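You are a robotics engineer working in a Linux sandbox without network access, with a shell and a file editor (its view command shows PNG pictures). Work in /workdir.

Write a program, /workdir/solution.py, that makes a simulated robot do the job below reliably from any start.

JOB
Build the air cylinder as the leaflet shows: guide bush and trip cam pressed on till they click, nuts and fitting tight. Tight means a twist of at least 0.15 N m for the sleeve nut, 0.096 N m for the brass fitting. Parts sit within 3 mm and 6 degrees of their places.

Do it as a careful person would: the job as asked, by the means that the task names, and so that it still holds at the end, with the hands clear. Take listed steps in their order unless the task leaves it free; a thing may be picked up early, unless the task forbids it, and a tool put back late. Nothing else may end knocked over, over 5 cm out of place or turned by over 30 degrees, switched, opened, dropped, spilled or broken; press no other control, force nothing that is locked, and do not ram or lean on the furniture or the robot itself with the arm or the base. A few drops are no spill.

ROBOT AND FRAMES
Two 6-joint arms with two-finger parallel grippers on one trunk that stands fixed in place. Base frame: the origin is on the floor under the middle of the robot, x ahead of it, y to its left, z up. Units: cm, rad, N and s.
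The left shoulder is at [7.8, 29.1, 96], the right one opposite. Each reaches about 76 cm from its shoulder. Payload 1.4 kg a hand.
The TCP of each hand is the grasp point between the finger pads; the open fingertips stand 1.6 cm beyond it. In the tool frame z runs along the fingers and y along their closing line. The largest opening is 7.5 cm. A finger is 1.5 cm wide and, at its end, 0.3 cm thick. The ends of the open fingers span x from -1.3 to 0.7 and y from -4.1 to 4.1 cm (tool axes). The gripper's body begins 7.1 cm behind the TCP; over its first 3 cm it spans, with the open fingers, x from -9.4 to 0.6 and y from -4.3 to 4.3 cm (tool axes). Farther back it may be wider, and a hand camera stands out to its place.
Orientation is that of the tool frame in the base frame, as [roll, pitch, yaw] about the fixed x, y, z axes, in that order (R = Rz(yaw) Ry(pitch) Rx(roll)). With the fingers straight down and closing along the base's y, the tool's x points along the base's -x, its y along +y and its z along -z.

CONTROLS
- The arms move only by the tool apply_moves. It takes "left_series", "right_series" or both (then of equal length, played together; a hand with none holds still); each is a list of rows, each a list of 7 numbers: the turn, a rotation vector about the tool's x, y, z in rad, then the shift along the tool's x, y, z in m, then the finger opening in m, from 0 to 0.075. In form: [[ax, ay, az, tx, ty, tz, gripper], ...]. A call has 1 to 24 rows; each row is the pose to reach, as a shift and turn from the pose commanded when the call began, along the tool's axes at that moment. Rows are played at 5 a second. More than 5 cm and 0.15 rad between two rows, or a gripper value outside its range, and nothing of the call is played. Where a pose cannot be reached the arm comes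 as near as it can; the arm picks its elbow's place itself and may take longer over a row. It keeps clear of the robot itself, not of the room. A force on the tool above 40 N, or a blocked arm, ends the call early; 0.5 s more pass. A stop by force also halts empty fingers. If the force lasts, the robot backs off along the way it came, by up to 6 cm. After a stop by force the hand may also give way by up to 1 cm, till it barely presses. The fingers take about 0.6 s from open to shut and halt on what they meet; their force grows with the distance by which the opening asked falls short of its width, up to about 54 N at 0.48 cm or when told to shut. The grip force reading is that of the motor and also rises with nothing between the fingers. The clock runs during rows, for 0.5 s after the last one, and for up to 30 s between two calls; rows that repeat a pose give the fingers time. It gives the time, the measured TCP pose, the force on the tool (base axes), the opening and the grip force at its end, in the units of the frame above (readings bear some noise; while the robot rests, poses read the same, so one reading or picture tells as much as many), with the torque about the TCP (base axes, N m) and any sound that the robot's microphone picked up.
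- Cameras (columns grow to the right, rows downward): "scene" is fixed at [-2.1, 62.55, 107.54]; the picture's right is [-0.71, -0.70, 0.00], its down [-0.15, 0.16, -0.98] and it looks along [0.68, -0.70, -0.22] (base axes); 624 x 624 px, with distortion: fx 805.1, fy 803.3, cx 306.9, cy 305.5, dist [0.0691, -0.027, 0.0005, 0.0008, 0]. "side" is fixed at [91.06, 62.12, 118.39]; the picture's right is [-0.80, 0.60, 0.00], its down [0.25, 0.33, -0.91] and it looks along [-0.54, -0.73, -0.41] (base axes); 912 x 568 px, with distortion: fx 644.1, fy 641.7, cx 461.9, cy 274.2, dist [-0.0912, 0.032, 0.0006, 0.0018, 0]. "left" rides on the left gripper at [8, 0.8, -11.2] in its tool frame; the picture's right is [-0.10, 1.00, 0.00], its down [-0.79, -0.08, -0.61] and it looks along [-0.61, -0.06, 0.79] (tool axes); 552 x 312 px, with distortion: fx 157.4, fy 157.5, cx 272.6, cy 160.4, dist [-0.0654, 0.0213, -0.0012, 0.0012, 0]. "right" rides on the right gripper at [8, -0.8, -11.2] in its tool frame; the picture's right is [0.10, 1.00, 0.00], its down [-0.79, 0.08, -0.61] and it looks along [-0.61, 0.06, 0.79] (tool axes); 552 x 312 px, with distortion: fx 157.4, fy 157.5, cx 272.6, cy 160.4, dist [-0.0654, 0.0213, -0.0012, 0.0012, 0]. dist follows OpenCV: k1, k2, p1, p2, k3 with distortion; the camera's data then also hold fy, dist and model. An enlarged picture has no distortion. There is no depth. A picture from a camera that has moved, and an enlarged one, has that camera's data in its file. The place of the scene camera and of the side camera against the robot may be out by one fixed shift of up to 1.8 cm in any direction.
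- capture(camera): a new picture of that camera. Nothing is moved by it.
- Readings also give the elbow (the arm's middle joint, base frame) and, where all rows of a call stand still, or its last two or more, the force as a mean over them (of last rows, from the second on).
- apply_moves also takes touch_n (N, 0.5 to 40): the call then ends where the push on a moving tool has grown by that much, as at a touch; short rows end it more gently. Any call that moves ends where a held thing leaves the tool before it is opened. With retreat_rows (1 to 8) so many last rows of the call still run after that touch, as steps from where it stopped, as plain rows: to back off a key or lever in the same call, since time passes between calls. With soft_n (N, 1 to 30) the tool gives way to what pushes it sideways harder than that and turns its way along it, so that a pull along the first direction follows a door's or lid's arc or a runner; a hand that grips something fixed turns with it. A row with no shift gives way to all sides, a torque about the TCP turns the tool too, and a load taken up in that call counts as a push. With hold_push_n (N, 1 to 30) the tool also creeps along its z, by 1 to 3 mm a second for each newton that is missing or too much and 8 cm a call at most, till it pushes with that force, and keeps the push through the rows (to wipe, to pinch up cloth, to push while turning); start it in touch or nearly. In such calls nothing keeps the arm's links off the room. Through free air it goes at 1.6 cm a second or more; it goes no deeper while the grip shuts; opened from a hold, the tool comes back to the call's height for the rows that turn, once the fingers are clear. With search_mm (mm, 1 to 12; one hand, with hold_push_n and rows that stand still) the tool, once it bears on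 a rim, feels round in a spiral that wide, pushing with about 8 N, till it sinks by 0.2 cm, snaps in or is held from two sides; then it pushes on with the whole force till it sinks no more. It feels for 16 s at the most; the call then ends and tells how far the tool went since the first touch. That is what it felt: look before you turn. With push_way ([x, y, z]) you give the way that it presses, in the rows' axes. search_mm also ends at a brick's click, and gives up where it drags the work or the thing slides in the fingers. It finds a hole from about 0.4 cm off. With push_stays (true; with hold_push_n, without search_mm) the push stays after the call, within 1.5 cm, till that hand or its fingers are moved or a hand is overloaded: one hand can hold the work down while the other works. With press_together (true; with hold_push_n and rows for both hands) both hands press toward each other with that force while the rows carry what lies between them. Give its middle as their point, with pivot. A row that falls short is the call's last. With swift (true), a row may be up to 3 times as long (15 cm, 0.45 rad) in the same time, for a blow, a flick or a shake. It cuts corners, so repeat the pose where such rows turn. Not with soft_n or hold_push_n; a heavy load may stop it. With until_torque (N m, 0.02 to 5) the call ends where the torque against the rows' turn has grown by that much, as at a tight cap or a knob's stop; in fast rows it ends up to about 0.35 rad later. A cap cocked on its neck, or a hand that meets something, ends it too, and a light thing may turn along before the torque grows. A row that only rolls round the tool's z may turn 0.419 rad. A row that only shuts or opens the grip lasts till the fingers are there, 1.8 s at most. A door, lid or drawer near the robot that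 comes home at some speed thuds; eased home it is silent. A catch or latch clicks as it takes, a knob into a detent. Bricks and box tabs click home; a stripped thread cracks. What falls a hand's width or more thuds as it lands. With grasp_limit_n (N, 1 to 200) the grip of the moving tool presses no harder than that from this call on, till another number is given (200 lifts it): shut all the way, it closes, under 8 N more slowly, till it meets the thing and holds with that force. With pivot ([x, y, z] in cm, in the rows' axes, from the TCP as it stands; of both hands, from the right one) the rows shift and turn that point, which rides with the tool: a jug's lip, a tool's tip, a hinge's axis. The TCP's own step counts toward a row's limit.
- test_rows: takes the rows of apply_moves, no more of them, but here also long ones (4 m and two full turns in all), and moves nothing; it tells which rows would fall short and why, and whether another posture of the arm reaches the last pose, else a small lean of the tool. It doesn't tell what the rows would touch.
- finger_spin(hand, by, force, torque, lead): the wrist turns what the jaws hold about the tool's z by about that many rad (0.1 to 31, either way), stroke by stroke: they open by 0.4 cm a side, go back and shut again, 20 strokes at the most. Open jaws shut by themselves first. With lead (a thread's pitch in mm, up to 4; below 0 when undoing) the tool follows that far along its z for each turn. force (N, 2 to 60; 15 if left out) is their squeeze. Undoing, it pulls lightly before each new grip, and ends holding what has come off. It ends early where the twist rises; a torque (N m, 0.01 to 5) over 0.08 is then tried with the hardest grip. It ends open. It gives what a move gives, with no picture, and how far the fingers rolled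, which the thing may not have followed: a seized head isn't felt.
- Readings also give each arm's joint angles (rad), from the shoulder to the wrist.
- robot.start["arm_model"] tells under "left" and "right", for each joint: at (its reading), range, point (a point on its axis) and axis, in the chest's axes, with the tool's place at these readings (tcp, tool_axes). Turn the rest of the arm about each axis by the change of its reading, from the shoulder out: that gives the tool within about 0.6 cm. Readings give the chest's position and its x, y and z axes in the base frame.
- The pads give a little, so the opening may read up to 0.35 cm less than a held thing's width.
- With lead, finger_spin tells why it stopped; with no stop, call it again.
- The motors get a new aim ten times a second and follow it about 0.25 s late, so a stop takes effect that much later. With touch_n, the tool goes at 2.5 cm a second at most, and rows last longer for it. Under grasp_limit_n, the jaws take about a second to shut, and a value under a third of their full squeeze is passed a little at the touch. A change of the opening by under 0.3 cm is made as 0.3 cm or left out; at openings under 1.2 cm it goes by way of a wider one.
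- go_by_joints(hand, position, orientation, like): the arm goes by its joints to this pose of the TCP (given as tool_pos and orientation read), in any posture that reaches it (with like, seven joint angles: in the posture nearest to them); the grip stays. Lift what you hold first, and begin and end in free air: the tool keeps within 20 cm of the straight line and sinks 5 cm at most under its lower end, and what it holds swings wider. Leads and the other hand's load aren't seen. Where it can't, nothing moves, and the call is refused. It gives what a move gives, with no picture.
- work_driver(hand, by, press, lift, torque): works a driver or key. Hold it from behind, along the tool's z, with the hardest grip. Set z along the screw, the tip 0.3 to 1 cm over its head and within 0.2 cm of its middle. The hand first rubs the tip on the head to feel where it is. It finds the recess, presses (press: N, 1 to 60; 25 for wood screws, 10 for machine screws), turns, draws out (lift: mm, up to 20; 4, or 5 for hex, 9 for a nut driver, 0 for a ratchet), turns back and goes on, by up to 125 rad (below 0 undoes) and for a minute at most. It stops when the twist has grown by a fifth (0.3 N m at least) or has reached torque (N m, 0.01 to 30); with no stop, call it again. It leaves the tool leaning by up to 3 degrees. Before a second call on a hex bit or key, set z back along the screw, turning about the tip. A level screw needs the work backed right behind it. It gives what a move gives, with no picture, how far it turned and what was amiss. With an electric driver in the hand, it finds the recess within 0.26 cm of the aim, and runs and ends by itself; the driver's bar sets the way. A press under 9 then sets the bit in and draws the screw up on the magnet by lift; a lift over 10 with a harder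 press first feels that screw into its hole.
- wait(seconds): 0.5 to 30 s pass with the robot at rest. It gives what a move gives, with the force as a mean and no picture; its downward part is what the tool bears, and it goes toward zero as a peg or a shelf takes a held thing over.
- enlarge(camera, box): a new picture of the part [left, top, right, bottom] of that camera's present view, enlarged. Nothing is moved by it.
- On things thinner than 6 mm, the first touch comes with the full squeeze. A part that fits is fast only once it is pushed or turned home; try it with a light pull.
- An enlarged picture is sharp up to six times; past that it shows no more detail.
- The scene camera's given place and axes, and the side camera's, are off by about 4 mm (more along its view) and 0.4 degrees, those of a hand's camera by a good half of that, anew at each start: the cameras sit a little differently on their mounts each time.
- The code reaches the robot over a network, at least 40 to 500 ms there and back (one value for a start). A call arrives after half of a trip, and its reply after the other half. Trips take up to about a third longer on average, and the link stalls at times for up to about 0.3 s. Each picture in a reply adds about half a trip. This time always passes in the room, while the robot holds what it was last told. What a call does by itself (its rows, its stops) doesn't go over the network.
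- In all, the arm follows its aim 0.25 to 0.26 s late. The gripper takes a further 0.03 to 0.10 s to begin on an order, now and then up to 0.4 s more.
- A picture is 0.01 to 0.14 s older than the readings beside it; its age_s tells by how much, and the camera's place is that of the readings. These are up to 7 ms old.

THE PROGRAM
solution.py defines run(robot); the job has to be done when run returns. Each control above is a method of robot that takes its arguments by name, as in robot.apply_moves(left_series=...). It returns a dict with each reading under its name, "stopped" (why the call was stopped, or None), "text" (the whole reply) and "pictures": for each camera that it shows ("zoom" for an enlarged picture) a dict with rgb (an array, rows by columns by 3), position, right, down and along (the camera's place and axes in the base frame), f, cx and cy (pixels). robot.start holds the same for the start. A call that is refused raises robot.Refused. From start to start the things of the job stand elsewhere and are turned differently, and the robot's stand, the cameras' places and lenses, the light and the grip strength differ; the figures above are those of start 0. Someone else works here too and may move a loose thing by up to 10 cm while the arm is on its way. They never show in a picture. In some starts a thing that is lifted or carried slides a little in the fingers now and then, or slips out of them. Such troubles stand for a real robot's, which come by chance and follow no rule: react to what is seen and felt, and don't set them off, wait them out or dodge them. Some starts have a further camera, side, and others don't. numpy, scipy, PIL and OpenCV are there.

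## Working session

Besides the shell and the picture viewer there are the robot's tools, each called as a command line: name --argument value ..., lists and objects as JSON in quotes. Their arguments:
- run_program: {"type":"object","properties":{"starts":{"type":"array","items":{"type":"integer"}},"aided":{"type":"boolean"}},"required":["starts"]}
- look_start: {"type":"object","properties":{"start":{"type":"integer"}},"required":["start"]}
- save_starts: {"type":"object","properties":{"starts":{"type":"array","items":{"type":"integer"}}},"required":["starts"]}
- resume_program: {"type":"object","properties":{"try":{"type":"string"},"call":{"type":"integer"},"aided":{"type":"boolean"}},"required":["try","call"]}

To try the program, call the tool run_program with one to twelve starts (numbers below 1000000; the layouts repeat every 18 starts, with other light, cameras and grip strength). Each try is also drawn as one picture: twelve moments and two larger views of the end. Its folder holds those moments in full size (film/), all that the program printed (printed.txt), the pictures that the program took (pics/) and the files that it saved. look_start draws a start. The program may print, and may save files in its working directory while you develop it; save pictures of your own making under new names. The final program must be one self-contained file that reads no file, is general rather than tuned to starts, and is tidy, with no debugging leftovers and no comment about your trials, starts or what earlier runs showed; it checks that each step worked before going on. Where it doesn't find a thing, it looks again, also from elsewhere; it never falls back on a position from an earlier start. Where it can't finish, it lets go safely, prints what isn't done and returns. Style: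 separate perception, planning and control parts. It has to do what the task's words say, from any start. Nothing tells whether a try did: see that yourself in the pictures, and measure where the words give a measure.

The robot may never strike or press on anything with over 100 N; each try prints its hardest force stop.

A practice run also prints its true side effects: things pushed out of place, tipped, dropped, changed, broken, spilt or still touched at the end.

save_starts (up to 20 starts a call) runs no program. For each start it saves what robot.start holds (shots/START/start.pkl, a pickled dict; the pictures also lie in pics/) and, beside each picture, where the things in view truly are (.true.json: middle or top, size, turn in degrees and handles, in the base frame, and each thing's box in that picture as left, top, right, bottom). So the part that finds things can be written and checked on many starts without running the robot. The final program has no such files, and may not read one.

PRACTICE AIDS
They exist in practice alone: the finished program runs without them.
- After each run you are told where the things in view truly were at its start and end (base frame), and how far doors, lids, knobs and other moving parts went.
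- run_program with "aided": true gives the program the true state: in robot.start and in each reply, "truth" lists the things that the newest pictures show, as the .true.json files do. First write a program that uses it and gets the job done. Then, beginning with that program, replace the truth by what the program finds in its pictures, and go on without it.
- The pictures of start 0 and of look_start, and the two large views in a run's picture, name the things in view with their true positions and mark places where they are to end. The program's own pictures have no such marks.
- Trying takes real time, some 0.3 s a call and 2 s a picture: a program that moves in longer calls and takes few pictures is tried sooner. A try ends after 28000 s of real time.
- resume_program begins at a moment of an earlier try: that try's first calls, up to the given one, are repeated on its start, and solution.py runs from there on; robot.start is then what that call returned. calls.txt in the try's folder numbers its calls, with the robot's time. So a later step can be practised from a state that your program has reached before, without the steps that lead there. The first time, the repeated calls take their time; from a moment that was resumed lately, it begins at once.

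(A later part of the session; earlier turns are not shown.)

run_program --starts '[90,91,92,93,94,95,96,97,98,99]'

```text
start 90: the program ran to its end; ended at 2898 s after 1737 calls; force stops 0; side effects: none; picture: runs/026_start90/film.png
truly, at the start (base frame, cm): buffer ring middle [42.3, 17.9, 75.3], turned -109.0 degrees; cylinder barrel middle [51.5, 25.0, 79.0], turned -35.0 degrees; rodded piston middle [71.1, 12.4, 81.0], turned -96.0 degrees; return spring middle [68.8, 2.8, 77.8], turned -57.0 degrees; front cap middle [65.3, 26.4, 76.4], turned 15.0 degrees; nylon washer middle [46.6, 8.8, 75.9], turned -90.0 degrees; nylon washer middle [46.6, 3.6, 75.9], turned -90.0 degrees; nylon washer middle [46.6, -1.6, 75.9], turned -90.0 degrees; nylon washer middle [46.6, -6.8, 75.9], turned -90.0 degrees; guide bush middle [51.8, 18.8, 75.7], turned 175.0 degrees; sleeve nut middle [52.6, -13.0, 75.9], turned -133.0 degrees; sleeve nut middle [41.9, 2.6, 75.9], turned -62.0 degrees; sleeve nut middle [67.3, -15.7, 75.9], turned -155.0 degrees; sleeve nut middle [41.7, -21.5, 75.9], turned -164.0 degrees; trip cam middle [35.6, -5.9, 75.2], turned 131.0 degrees; brass fitting middle [39.8, -11.3, 75.7], turned -85.0 degrees
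truly, at the end (base frame, cm): buffer ring middle [59.3, 1.0, 78.5], turned -112.0 degrees; cylinder barrel middle [59.4, 1.0, 82.2], turned -11.0 degrees; rodded piston middle [59.3, 1.0, 85.2], turned -59.0 degrees; return spring middle [59.3, 0.9, 83.4], turned -53.0 degrees; front cap middle [59.3, 1.0, 87.6], turned 0.0 degrees; nylon washer middle [57.2, 3.3, 88.2], turned -124.0 degrees; nylon washer middle [61.5, 3.2, 88.2], turned -166.0 degrees; nylon washer middle [61.6, -1.2, 88.2], turned -35.0 degrees; nylon washer middle [57.1, -1.3, 88.2], turned -1.0 degrees; guide bush middle [59.3, 1.0, 89.2], turned 177.0 degrees; sleeve nut middle [61.5, 3.2, 89.9], turned 138.0 degrees; sleeve nut middle [61.5, -1.2, 89.9], turned -126.0 degrees; sleeve nut middle [57.1, 3.2, 89.9], turned 154.0 degrees; sleeve nut middle [57.1, -1.2, 89.9], turned -91.0 degrees; trip cam middle [59.3, 1.0, 91.6], turned -155.0 degrees; brass fitting middle [59.3, -5.4, 79.0], turned -101.0 degrees
Setback: the sleeve nut slipped out of the fingers.
Setback: the brass fitting is not where it should be.
The cylinder is built.

start 91: the program ran to its end; ended at 2555 s after 1379 calls; force stops 0; side effects: none; picture: runs/026_start91/film.png
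truly, at the start (base frame, cm): buffer ring middle [18.8, 13.9, 75.2], turned 26.0 degrees; cylinder barrel middle [37.5, 10.8, 79.0], turned -34.0 degrees; rodded piston middle [47.6, -10.3, 81.0], turned -29.0 degrees; return spring middle [51.4, 3.3, 77.8], turned 124.0 degrees; front cap middle [18.7, 22.0, 76.2], turned -102.0 degrees; nylon washer middle [26.6, 3.8, 75.9], turned -90.0 degrees; nylon washer middle [26.6, -1.4, 75.9], turned -90.0 degrees; nylon washer middle [26.6, -6.6, 75.9], turned -90.0 degrees; nylon washer middle [26.6, -11.8, 75.9], turned -90.0 degrees; guide bush middle [46.6, 21.0, 75.7], turned -66.0 degrees; sleeve nut middle [17.8, -1.6, 75.1], turned 99.0 degrees; sleeve nut middle [37.4, -18.1, 75.9], turned 34.0 degrees; sleeve nut middle [27.0, -17.6, 75.9], turned 97.0 degrees; sleeve nut middle [47.9, -28.8, 75.9], turned 121.0 degrees; trip cam middle [17.7, -13.2, 75.5], turned -163.0 degrees; brass fitting middle [47.8, -17.2, 75.7], turned 59.0 degrees
truly, at the end (base frame, cm): buffer ring middle [39.2, -4.0, 78.5], turned 157.0 degrees; cylinder barrel middle [39.1, -3.9, 82.2], turned -16.0 degrees; rodded piston middle [39.2, -4.0, 85.2], turned -113.0 degrees; return spring middle [39.2, -3.9, 83.4], turned 163.0 degrees; front cap middle [39.2, -4.0, 87.6], turned 0.0 degrees; nylon washer middle [36.9, -1.8, 88.2], turned -33.0 degrees; nylon washer middle [41.4, -1.8, 88.2], turned -150.0 degrees; nylon washer middle [41.4, -6.1, 88.2], turned 103.0 degrees; nylon washer middle [36.9, -6.3, 88.2], turned -135.0 degrees; guide bush middle [39.2, -4.0, 89.2], turned 93.0 degrees; sleeve nut middle [36.9, -1.8, 89.9], turned 100.0 degrees; sleeve nut middle [41.3, -1.8, 89.9], turned 59.0 degrees; sleeve nut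 middle [41.3, -6.2, 89.9], turned -99.0 degrees; sleeve nut middle [36.9, -6.2, 89.9], turned 106.0 degrees; trip cam middle [39.2, -4.0, 91.6], turned -15.0 degrees; brass fitting middle [39.1, -10.4, 79.0], turned -171.0 degrees
Setback: the front cap slipped out of the fingers.
Setback: the sleeve nut is not where it should be.
The cylinder is built.

start 92: the program ran to its end; ended at 2915 s after 1548 calls; force stops 0; side effects: none; picture: runs/026_start92/film.png
truly, at the start (base frame, cm): buffer ring middle [37.4, 14.7, 75.3], turned 32.0 degrees; cylinder barrel middle [72.9, 33.9, 76.2], turned 99.0 degrees; rodded piston middle [43.7, 30.9, 81.0], turned -105.0 degrees; return spring middle [63.0, 23.7, 77.8], turned -64.0 degrees; front cap middle [49.1, 21.0, 76.4], turned -90.0 degrees; nylon washer middle [41.6, 13.8, 75.9], turned -90.0 degrees; nylon washer middle [41.6, 8.6, 75.9], turned -90.0 degrees; nylon washer middle [41.6, 3.4, 75.9], turned -90.0 degrees; nylon washer middle [41.6, -1.8, 75.9], turned -90.0 degrees; guide bush middle [35.4, 23.4, 75.7], turned 66.0 degrees; sleeve nut middle [48.4, -13.3, 75.9], turned -77.0 degrees; sleeve nut middle [37.6, 7.2, 75.9], turned -88.0 degrees; sleeve nut middle [66.8, 12.9, 75.9], turned -68.0 degrees; sleeve nut middle [45.9, 0.2, 75.9], turned 77.0 degrees; trip cam middle [44.3, -5.2, 76.0], turned 92.0 degrees; brass fitting middle [63.7, -3.0, 75.7], turned -2.0 degrees
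truly, at the end (base frame, cm): buffer ring middle [54.2, 6.0, 78.5], turned -8.0 degrees; cylinder barrel middle [54.2, 5.9, 82.2], turned -130.0 degrees; rodded piston middle [54.3, 5.9, 85.2], turned -82.0 degrees; return spring middle [54.3, 5.8, 83.4], turned -68.0 degrees; front cap middle [54.2, 5.9, 87.6], turned 0.0 degrees; nylon washer middle [52.0, 8.2, 88.2], turned -38.0 degrees; nylon washer middle [56.4, 8.1, 88.2], turned -43.0 degrees; nylon washer middle [56.4, 3.7, 88.2], turned -6.0 degrees; nylon washer middle [52.0, 3.7, 88.2], turned 0.0 degrees; guide bush middle [54.2, 5.9, 89.2], turned 68.0 degrees; sleeve nut middle [56.4, 3.7, 89.9], turned 12.0 degrees; sleeve nut middle [56.4, 8.1, 89.9], turned 80.0 degrees; sleeve nut middle [52.0, 3.8, 89.9], turned 152.0 degrees; sleeve nut middle [52.0, 8.2, 89.9], turned 130.0 degrees; trip cam middle [54.3, 5.9, 91.6], turned 166.0 degrees; brass fitting middle [54.2, -0.4, 79.0], turned -169.0 degrees
Setback: the sleeve nut has moved in the fingers.
Setback: the sleeve nut is not where it should be.
The cylinder is built.

start 93: the program ran to its end; ended at 2584 s after 1465 calls; force stops 0; side effects: none; picture: runs/026_start93/film.png
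truly, at the start (base frame, cm): buffer ring middle [20.8, 15.3, 75.3], turned -118.0 degrees; cylinder barrel middle [50.7, -1.0, 79.0], turned 8.0 degrees; rodded piston middle [47.5, 20.9, 81.0], turned -80.0 degrees; return spring middle [25.5, 25.9, 77.1], turned -170.0 degrees; front cap middle [36.5, 12.3, 76.4], turned -108.0 degrees; nylon washer middle [26.6, 3.8, 75.9], turned -90.0 degrees; nylon washer middle [26.6, -1.4, 75.9], turned -90.0 degrees; nylon washer middle [26.6, -6.6, 75.9], turned -90.0 degrees; nylon washer middle [26.6, -11.8, 75.9], turned -90.0 degrees; guide bush middle [21.5, -1.9, 75.7], turned 103.0 degrees; sleeve nut middle [49.0, -10.5, 75.9], turned 135.0 degrees; sleeve nut middle [31.4, -7.5, 75.9], turned -18.0 degrees; sleeve nut middle [24.0, -24.4, 75.9], turned -76.0 degrees; sleeve nut middle [18.3, -29.0, 75.3], turned 161.0 degrees; trip cam middle [35.5, -27.4, 76.0], turned 28.0 degrees; brass fitting middle [22.6, -20.3, 75.7], turned 80.0 degrees
truly, at the end (base frame, cm): buffer ring middle [39.1, -3.9, 78.5], turned 33.0 degrees; cylinder barrel middle [39.3, -3.9, 82.2], turned 70.0 degrees; rodded piston middle [39.2, -3.9, 85.2], turned 18.0 degrees; return spring middle [39.2, -3.9, 83.4], turned 143.0 degrees; front cap middle [39.2, -3.9, 87.6], turned -90.0 degrees; nylon washer middle [37.0, -1.6, 88.2], turned -38.0 degrees; nylon washer middle [41.4, -1.7, 88.2], turned -150.0 degrees; nylon washer middle [41.4, -6.0, 88.2], turned 133.0 degrees; nylon washer middle [37.0, -6.2, 88.2], turned -135.0 degrees; guide bush middle [39.2, -3.9, 89.2], turned -51.0 degrees; sleeve nut middle [41.4, -6.1, 89.9], turned 152.0 degrees; sleeve nut middle [41.4, -1.7, 89.9], turned -149.0 degrees; sleeve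 nut middle [37.0, -1.7, 89.9], turned 178.0 degrees; sleeve nut middle [37.0, -6.1, 89.9], turned -159.0 degrees; trip cam middle [39.2, -3.9, 91.6], turned 20.0 degrees; brass fitting middle [39.2, -10.3, 79.0], turned 8.0 degrees
Setback: the sleeve nut is not where it should be.
Setback: the sleeve nut is not where it should be.
The cylinder is built.

start 94: the program ran to its end; ended at 2539 s after 1262 calls; force stops 0; side effects: none; picture: runs/026_start94/film.png
truly, at the start (base frame, cm): buffer ring middle [30.0, 19.3, 75.3], turned 105.0 degrees; cylinder barrel middle [45.9, 25.5, 79.0], turned -32.0 degrees; rodded piston middle [70.8, 26.6, 75.3], turned 95.0 degrees; return spring middle [31.4, 4.1, 77.8], turned 104.0 degrees; front cap middle [33.5, 27.4, 76.4], turned -73.0 degrees; nylon washer middle [36.6, 8.8, 75.9], turned -90.0 degrees; nylon washer middle [36.6, 3.6, 75.9], turned -90.0 degrees; nylon washer middle [36.6, -1.6, 75.9], turned -90.0 degrees; nylon washer middle [36.6, -6.8, 75.9], turned -90.0 degrees; guide bush middle [52.5, 30.6, 75.0], turned 24.0 degrees; sleeve nut middle [54.0, -15.2, 75.9], turned 97.0 degrees; sleeve nut middle [37.3, -10.5, 75.9], turned 28.0 degrees; sleeve nut middle [48.1, 17.2, 75.9], turned -26.0 degrees; sleeve nut middle [33.3, -4.3, 75.9], turned -38.0 degrees; trip cam middle [60.7, -4.4, 76.0], turned 113.0 degrees; brass fitting middle [41.6, -15.9, 75.7], turned -49.0 degrees
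truly, at the end (base frame, cm): buffer ring middle [49.1, 0.9, 78.5], turned 92.0 degrees; cylinder barrel middle [49.2, 1.0, 82.2], turned -86.0 degrees; rodded piston middle [49.2, 1.0, 85.2], turned 140.0 degrees; return spring middle [49.1, 1.0, 83.4], turned 131.0 degrees; front cap middle [49.2, 1.0, 87.6], turned -90.0 degrees; nylon washer middle [47.0, 3.2, 88.2], turned -101.0 degrees; nylon washer middle [51.4, 3.1, 88.2], turned -92.0 degrees; nylon washer middle [51.4, -1.2, 88.2], turned -55.0 degrees; nylon washer middle [46.9, -1.2, 88.2], turned -136.0 degrees; guide bush middle [49.2, 1.0, 89.2], turned -131.0 degrees; sleeve nut middle [46.9, -1.2, 89.9], turned 147.0 degrees; sleeve nut middle [51.3, -1.2, 89.9], turned -149.0 degrees; sleeve nut middle [51.4, 3.2, 89.9], turned 98.0 degrees; sleeve nut middle [47.0, 3.2, 89.9], turned 112.0 degrees; trip cam middle [49.2, 1.0, 91.6], turned 173.0 degrees; brass fitting middle [49.1, -5.4, 79.0], turned -105.0 degrees
Setback: no way is found to bring the piston to its place.
The cylinder is built.

start 95: the program ran to its end; ended at 2752 s after 1348 calls; force stops 0; side effects: none; picture: runs/026_start95/film.png
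truly, at the start (base frame, cm): buffer ring middle [31.0, -5.9, 75.3], turned 18.0 degrees; cylinder barrel middle [50.3, -7.3, 79.0], turned 156.0 degrees; rodded piston middle [49.6, 10.5, 81.0], turned -52.0 degrees; return spring middle [21.8, 13.5, 77.8], turned -26.0 degrees; front cap middle [20.7, 1.5, 76.4], turned 160.0 degrees; nylon washer middle [26.6, -6.2, 75.9], turned -90.0 degrees; nylon washer middle [26.6, -11.4, 75.9], turned -90.0 degrees; nylon washer middle [26.6, -16.6, 75.9], turned -90.0 degrees; nylon washer middle [26.6, -21.8, 75.9], turned -90.0 degrees; guide bush middle [28.7, 10.4, 75.7], turned 158.0 degrees; sleeve nut middle [44.9, -38.1, 75.9], turned 59.0 degrees; sleeve nut middle [49.6, -38.1, 75.9], turned 180.0 degrees; sleeve nut middle [45.9, -33.0, 75.9], turned 121.0 degrees; sleeve nut middle [19.6, -38.1, 75.8], turned 65.0 degrees; trip cam middle [24.1, -30.7, 76.0], turned 44.0 degrees; brass fitting middle [38.2, 1.7, 75.7], turned -40.0 degrees
truly, at the end (base frame, cm): buffer ring middle [39.2, -13.9, 78.5], turned 126.0 degrees; cylinder barrel middle [39.2, -14.0, 82.2], turned 141.0 degrees; rodded piston middle [39.2, -14.0, 85.2], turned -15.0 degrees; return spring middle [39.2, -14.0, 83.4], turned -122.0 degrees; front cap middle [39.2, -14.0, 87.6], turned 90.0 degrees; nylon washer middle [37.0, -11.7, 88.2], turned -60.0 degrees; nylon washer middle [41.4, -11.7, 88.2], turned -106.0 degrees; nylon washer middle [41.4, -16.2, 88.2], turned 135.0 degrees; nylon washer middle [37.0, -16.1, 88.2], turned -136.0 degrees; guide bush middle [39.2, -14.0, 89.2], turned 127.0 degrees; sleeve nut middle [41.4, -16.1, 89.9], turned -138.0 degrees; sleeve nut middle [37.0, -11.7, 89.9], turned 78.0 degrees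; sleeve nut middle [41.4, -11.7, 89.9], turned -168.0 degrees; sleeve nut middle [37.0, -16.1, 89.9], turned -160.0 degrees; trip cam middle [39.2, -14.0, 91.6], turned -151.0 degrees; brass fitting middle [39.2, -20.3, 79.0], turned -29.0 degrees
Setback: the brass fitting slipped out of the fingers.
The cylinder is built.

start 96: the program ran to its end; ended at 2486 s after 1421 calls; force stops 0; side effects: none; picture: runs/026_start96/film.png
truly, at the start (base frame, cm): buffer ring middle [34.3, -6.4, 75.3], turned -135.0 degrees; cylinder barrel middle [38.2, 25.9, 78.6], turned 5.0 degrees; rodded piston middle [62.4, 8.1, 81.0], turned -178.0 degrees; return spring middle [68.3, 23.3, 77.0], turned -98.0 degrees; front cap middle [46.6, 20.4, 76.4], turned -91.0 degrees; nylon washer middle [41.6, 3.8, 75.9], turned -90.0 degrees; nylon washer middle [41.6, -1.4, 75.9], turned -90.0 degrees; nylon washer middle [41.6, -6.6, 75.9], turned -90.0 degrees; nylon washer middle [41.6, -11.8, 75.9], turned -90.0 degrees; guide bush middle [63.7, 13.2, 75.7], turned 79.0 degrees; sleeve nut middle [64.4, -23.2, 75.9], turned -22.0 degrees; sleeve nut middle [46.8, 1.5, 75.9], turned 92.0 degrees; sleeve nut middle [36.9, -16.4, 75.9], turned 14.0 degrees; sleeve nut middle [50.1, -17.2, 75.9], turned -100.0 degrees; trip cam middle [35.3, -21.4, 76.0], turned -152.0 degrees; brass fitting middle [46.2, -3.9, 75.7], turned 36.0 degrees
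truly, at the end (base frame, cm): buffer ring middle [54.2, -4.0, 78.5], turned 115.0 degrees; cylinder barrel middle [54.2, -4.1, 82.2], turned -58.0 degrees; rodded piston middle [54.2, -4.0, 85.2], turned -173.0 degrees; return spring middle [54.3, -4.1, 83.4], turned 177.0 degrees; front cap middle [54.2, -4.0, 87.6], turned -90.0 degrees; nylon washer middle [52.0, -1.8, 88.2], turned -33.0 degrees; nylon washer middle [56.4, -1.8, 88.2], turned 180.0 degrees; nylon washer middle [56.4, -6.2, 88.2], turned 35.0 degrees; nylon washer middle [52.0, -6.2, 88.2], turned -166.0 degrees; guide bush middle [54.2, -4.0, 89.2], turned 112.0 degrees; sleeve nut middle [56.4, -6.2, 89.9], turned -113.0 degrees; sleeve nut middle [52.0, -1.8, 89.9], turned 14.0 degrees; sleeve nut middle [52.0, -6.2, 89.9], turned 148.0 degrees; sleeve nut middle [56.4, -1.8, 89.9], turned 143.0 degrees; trip cam middle [54.2, -4.0, 91.6], turned -121.0 degrees; brass fitting middle [54.2, -10.4, 79.0], turned -133.0 degrees
The cylinder is built.

start 97: the program ran to its end; ended at 2255 s after 1303 calls; force stops 0; side effects: none; picture: runs/026_start97/film.png
truly, at the start (base frame, cm): buffer ring middle [24.2, -16.5, 75.3], turned 103.0 degrees; cylinder barrel middle [37.2, 15.6, 79.0], turned -13.0 degrees; rodded piston middle [28.7, 23.0, 80.2], turned 29.0 degrees; return spring middle [49.2, 9.9, 77.8], turned 40.0 degrees; front cap middle [30.2, 5.5, 76.4], turned 16.0 degrees; nylon washer middle [31.6, -1.2, 75.9], turned -90.0 degrees; nylon washer middle [31.6, -6.4, 75.9], turned -90.0 degrees; nylon washer middle [31.6, -11.6, 75.9], turned -90.0 degrees; nylon washer middle [31.6, -16.8, 75.9], turned -90.0 degrees; guide bush middle [51.0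, 18.5, 75.7], turned -7.0 degrees; sleeve nut middle [33.5, -30.1, 75.9], turned -86.0 degrees; sleeve nut middle [54.1, -28.1, 75.9], turned -125.0 degrees; sleeve nut middle [34.7, -22.1, 75.9], turned -69.0 degrees; sleeve nut middle [52.1, -19.0, 75.9], turned 139.0 degrees; trip cam middle [53.2, 0.9, 76.0], turned -19.0 degrees; brass fitting middle [30.7, -23.2, 75.7], turned 70.0 degrees
truly, at the end (base frame, cm): buffer ring middle [44.2, -8.9, 78.5], turned -69.0 degrees; cylinder barrel middle [44.2, -9.0, 82.2], turned 5.0 degrees; rodded piston middle [44.2, -9.0, 85.2], turned -117.0 degrees; return spring middle [44.2, -9.1, 83.4], turned 84.0 degrees; front cap middle [44.2, -9.0, 87.6], turned 0.0 degrees; nylon washer middle [41.9, -6.7, 88.2], turned -43.0 degrees; nylon washer middle [46.4, -6.7, 88.2], turned -105.0 degrees; nylon washer middle [46.4, -11.2, 88.2], turned 169.0 degrees; nylon washer middle [42.0, -11.2, 88.2], turned -136.0 degrees; guide bush middle [44.2, -9.0, 89.2], turned -23.0 degrees; sleeve nut middle [42.0, -11.2, 89.9], turned 126.0 degrees; sleeve nut middle [42.0, -6.8, 89.9], turned 128.0 degrees; sleeve nut middle [46.4, -11.2, 89.9], turned -103.0 degrees; sleeve nut middle [46.4, -6.8, 89.9], turned 110.0 degrees; trip cam middle [44.2, -9.0, 91.6], turned 61.0 degrees; brass fitting middle [44.2, -15.4, 79.0], turned -134.0 degrees
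Setback: the barrel slipped out of the fingers.
The cylinder is built.

start 98: the program crashed; ended at 2594 s after 1522 calls; force stops 0; side effects: none; picture: runs/026_start98/film.png
truly, at the start (base frame, cm): buffer ring middle [58.0, -8.0, 75.3], turned -110.0 degrees; cylinder barrel middle [42.8, 12.2, 79.0], turned 155.0 degrees; rodded piston middle [71.9, 9.5, 75.3], turned -98.0 degrees; return spring middle [61.7, 5.6, 77.8], turned -93.0 degrees; front cap middle [45.4, 2.5, 76.4], turned 123.0 degrees; nylon washer middle [36.6, -6.2, 75.9], turned -90.0 degrees; nylon washer middle [36.6, -11.4, 75.9], turned -90.0 degrees; nylon washer middle [36.6, -16.6, 75.9], turned -90.0 degrees; nylon washer middle [36.6, -21.8, 75.9], turned -90.0 degrees; guide bush middle [31.3, 7.9, 75.7], turned 123.0 degrees; sleeve nut middle [30.2, -30.5, 75.9], turned 160.0 degrees; sleeve nut middle [34.4, -39.2, 75.9], turned -23.0 degrees; sleeve nut middle [35.8, -2.5, 75.9], turned 52.0 degrees; sleeve nut middle [37.6, -32.8, 75.9], turned -88.0 degrees; trip cam middle [53.8, -37.5, 76.0], turned -95.0 degrees; brass fitting middle [31.7, -17.7, 75.7], turned -15.0 degrees
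truly, at the end (base frame, cm): buffer ring middle [49.2, -14.0, 78.5], turned 114.0 degrees; cylinder barrel middle [49.3, -14.0, 82.2], turned 141.0 degrees; rodded piston middle [49.2, -14.0, 85.2], turned 75.0 degrees; return spring middle [49.3, -14.0, 83.4], turned -59.0 degrees; front cap middle [49.2, -14.0, 87.6], turned 90.0 degrees; nylon washer middle [47.0, -11.8, 88.2], turned -75.0 degrees; nylon washer middle [51.4, -11.8, 88.3], turned -165.0 degrees; nylon washer middle [51.4, -16.2, 88.3], turned 166.0 degrees; nylon washer middle [47.0, -16.2, 88.2], turned -135.0 degrees; guide bush middle [49.2, -14.1, 89.2], turned 117.0 degrees; sleeve nut middle [47.0, -11.8, 90.3], turned -47.0 degrees; sleeve nut middle [47.0, -16.2, 89.9], turned -175.0 degrees; sleeve nut middle [51.4, -11.7, 90.1], turned 50.0 degrees; sleeve nut middle [51.4, -16.2, 90.0], turned -154.0 degrees; trip cam middle [53.9, -37.5, 76.0], turned -95.0 degrees; brass fitting middle [31.9, -17.4, 75.7], turned 64.0 degrees
 gone down.
Setback: the sleeve nut has not gone down.
Setback: the sleeve nut has not gone down.
Setback: the sleeve nut has not gone down.
Setback: the sleeve nut has not gone down.
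Setback: the sleeve nut has not gone down.
Traceback (most recent call last):
  File "solution.py", line 3180, in run
    _plain_run(robot)
    ~~~~~~~~~~^^^^^^^
  File "solution.py", line 3021, in run
    if not job.carry_out(action):
           ~~~~~~~~~~~~~^^^^^^^^
  File "solution.py", line 2928, in carry_out
    action()
    ~~~~~~^^
  File "solution.py", line 3001, in tighten
    self.fastener.tighten(self.put_in(place))
    ~~~~~~~~~~~~~~~~~~~~~^^^^^^^^^^^^^^^^^^^^
  File "solution.py", line 2865, in tighten
    with self.wrench_on(part) as wrench:
         ~~~~~~~~~~~~~~^^^^^^
  File "solution.py", line 2831, in wrench_on
    with self.handler.visit(stroke.hold):
         ~~~~~~~~~~~~~~~~~~^^^^^^^^^^^^^
  File "solution.py", line 2529, in visit
    self.go_over(hold)
    ~~~~~~~~~~~~^^^^^^
  File "solution.py", line 2522, in go_over
    self.surveyor.go(hold.arm, hold.arm.kinematics.angles(hold.top), hold.opening)
    ~~~~~~~~~~~~~~~~^^^^^^^^^^^^^^^^^^^^^^^^^^^^^^^^^^^^^^^^^^^^^^^^^^^^^^^^^^^^^^
  File "solution.py", line 2380, in go
    arm.travel(angles, obstacles)
    ~~~~~~~~~~^^^^^^^^^^^^^^^^^^^
  File "solution.py", line 2109, in travel
    if not self.sweep([self.chain.angles(self.command), *corners[1:]]):
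           ~~~~~~~~~~^^^^^^^^^^^^^^^^^^^^^^^^^^^^^^^^^^^^^^^^^^^^^^^^^
  File "solution.py", line 2097, in sweep
    return self.play(commands)
           ~~~~~~~~~^^^^^^^^^^
  File "solution.py", line 2057, in play
    reply = self.rig.call("apply_moves", **{f"{self.side}_series": np.array(rows).tolist()}, **options)
  File "solution.py", line 2182, in call
    trace_call(self, control, arguments, reply)
    ~~~~~~~~~~^^^^^^^^^^^^^^^^^^^^^^^^^^^^^^^^^
  File "solution.py", line 3172, in trace_call
    raise RuntimeError("dev stop")
RuntimeError: dev stop

start 99: the program ran to its end; ended at 2739 s after 1558 calls; force stops 1, the hardest at 51 N; side effects: none; picture: runs/026_start99/film.png
truly, at the start (base frame, cm): buffer ring middle [50.9, 9.8, 75.3], turned -170.0 degrees; cylinder barrel middle [60.1, 4.6, 79.0], turned -12.0 degrees; rodded piston middle [59.1, -4.1, 81.0], turned 144.0 degrees; return spring middle [32.1, 23.2, 77.8], turned 107.0 degrees; front cap middle [37.6, 10.6, 76.4], turned 104.0 degrees; nylon washer middle [36.6, 3.8, 75.9], turned -90.0 degrees; nylon washer middle [36.6, -1.4, 75.9], turned -90.0 degrees; nylon washer middle [36.6, -6.6, 75.9], turned -90.0 degrees; nylon washer middle [36.6, -11.8, 75.9], turned -90.0 degrees; guide bush middle [32.2, 18.5, 75.7], turned -113.0 degrees; sleeve nut middle [34.6, -25.9, 75.9], turned -114.0 degrees; sleeve nut middle [61.3, -15.9, 75.9], turned 88.0 degrees; sleeve nut middle [31.4, 4.7, 75.9], turned 170.0 degrees; sleeve nut middle [30.1, -11.7, 75.8], turned 22.0 degrees; trip cam middle [38.6, -16.6, 76.0], turned 33.0 degrees; brass fitting middle [45.3, -18.5, 75.7], turned -143.0 degrees
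truly, at the end (base frame, cm): buffer ring middle [49.1, -4.0, 78.5], turned 59.0 degrees; cylinder barrel middle [49.1, -3.9, 82.2], turned -6.0 degrees; rodded piston middle [49.2, -3.9, 85.2], turned 83.0 degrees; return spring middle [49.2, -3.9, 83.4], turned 6.0 degrees; front cap middle [49.2, -3.9, 87.6], turned 0.0 degrees; nylon washer middle [46.9, -1.7, 88.2], turned -52.0 degrees; nylon washer middle [51.4, -1.7, 88.2], turned -120.0 degrees; nylon washer middle [51.4, -6.1, 88.2], turned 146.0 degrees; nylon washer middle [47.0, -6.1, 88.2], turned -136.0 degrees; guide bush middle [49.2, -3.9, 89.2], turned 171.0 degrees; sleeve nut middle [46.9, -6.1, 89.9], turned 128.0 degrees; sleeve nut middle [51.3, -1.7, 89.9], turned 36.0 degrees; sleeve nut middle [46.9, -1.7, 89.9], turned 136.0 degrees; sleeve nut middle [51.3, -6.1, 89.9], turned 121.0 degrees; trip cam middle [49.2, -3.9, 91.6], turned 129.0 degrees; brass fitting middle [49.1, -10.3, 79.0], turned -112.0 degrees
Setback: the buffer ring has moved in the fingers.
Setback: no free way for the right arm.
Setback: the buffer ring slipped out of the fingers.
Setback: no buffer ring is to be seen.
Setback: no buffer ring is to be seen.
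Setback: no buffer ring is to be seen.
The cylinder is built.
```

```bash
cd /workdir; for r in runs/026_*; do echo $r $(grep KIT $r/log.txt | cut -c1-100) "heard:" $(grep -o "'heard': '[^']*'" $r/log.txt | cut -d"'" -f4 | tr '\n' ','); done; grep -n "STEP\|SETBACK" runs/026_start98/log.txt | cut -c1-150; cat dev/lg.sh
```

```text
runs/026_start90 1 0 #0 KIT [59. 1. 75.] ['scene', 'right', 'left', 'side'] heard: snap,snap,
runs/026_start91 3 0 #0 KIT [39. -5. 74.] ['scene', 'right', 'left', 'side'] heard: snap,snap,
runs/026_start92 1 0 #0 KIT [54. 5. 75.] ['scene', 'right', 'left', 'side'] heard: snap,snap,
runs/026_start93 3 0 #0 KIT [39. -4. 75.] ['scene', 'right', 'left', 'side'] heard: snap,snap,
runs/026_start94 1 0 #0 KIT [48. 2. 76.] ['scene', 'right', 'left'] heard: snap,snap,
runs/026_start95 1 0 #0 KIT [ 39. -14. 75.] ['scene', 'right', 'left', 'side'] heard: snap,snap,
runs/026_start96 2 0 #0 KIT [54. -4. 75.] ['scene', 'right', 'left', 'side'] heard: snap,snap,
runs/026_start97 1 0 #0 KIT [ 45. -10. 75.] ['scene', 'right', 'left', 'side'] heard: snap,snap,
runs/026_start98 1 0 #0 KIT [ 50. -14. 73.] ['scene', 'right', 'left'] heard: snap,thud,
runs/026_start99 1 0 #0 KIT [48. -4. 74.] ['scene', 'right', 'left', 'side'] heard: snap,snap,
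2:   3    0 #0 STEP 0 look over the table
34: 517   53 #53 STEP 1 put in a buffer ring
118:1202  274 #162 STEP 2 put in a barrel
157:1343  340 #215 STEP 3 put in a piston
185:1523  412 #251 SETBACK the piston slipped out of the fingers 
221:1877  467 #303 SETBACK no way is found to bring the piston to its place 
277:2369  635 #383 SETBACK the piston slipped out of the fingers 
349:2828  778 #482 STEP 4 put in a spring
394:3009  854 #533 STEP 5 put in a front cap
406:3051  875 #544 SETBACK the front cap is not where it should be 
460:3301 1002 #623 STEP 6 press on the guide bush
498:3418 1080 #678 STEP 7 put in a washer
525:3503 1134 #713 STEP 8 put in a washer
549:3590 1194 #747 STEP 9 put in a washer
575:3683 1259 #782 STEP 10 put in a washer
600:3776 1317 #815 STEP 11 screw on a sleeve nut
661:4040 1500 #894 STEP 12 screw on a sleeve nut
725:4630 1720 #983 STEP 13 screw on a sleeve nut
771:4896 1798 #1040 SETBACK the sleeve nut does not go in 
783:4947 1818 #1054 SETBACK the sleeve nut is not where it should be 
851:5187 1955 #1154 SETBACK the sleeve nut is not where it should be 
932:5628 2171 #1284 STEP 14 screw on a sleeve nut
984:5987 2305 #1345 STEP 15 tighten a sleeve nut
1014:6285 2401 #1379 SETBACK the sleeve nut has not gone down 
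1028:6338 2426 #1398 SETBACK the sleeve nut has not gone down 
1043:6399 2454 #1421 SETBACK the sleeve nut has not gone down 
1058:6449 2481 #1441 SETBACK the sleeve nut has not gone down 
1072:6502 2506 #1460 SETBACK the sleeve nut has not gone down 
1087:6554 2532 #1480 SETBACK the sleeve nut has not gone down 
1102:6607 2559 #1500 SETBACK the sleeve nut has not gone down 
1118:6662 2587 #1521 SETBACK the sleeve nut has not gone down 
#!/bin/bash
# lg.sh RUN [from-pattern] [to-pattern]
grep -v "find \| hand \|travel\|settle\|STATE" /workdir/runs/$1/log.txt | grep -v "reply: None {.stops so far" | sed 's/  */ /g; s/\[ /[/g' | sed -n "/${2:-.}/,/${3:-XXXXX}/p" | cut -c1-${W:-200}
```

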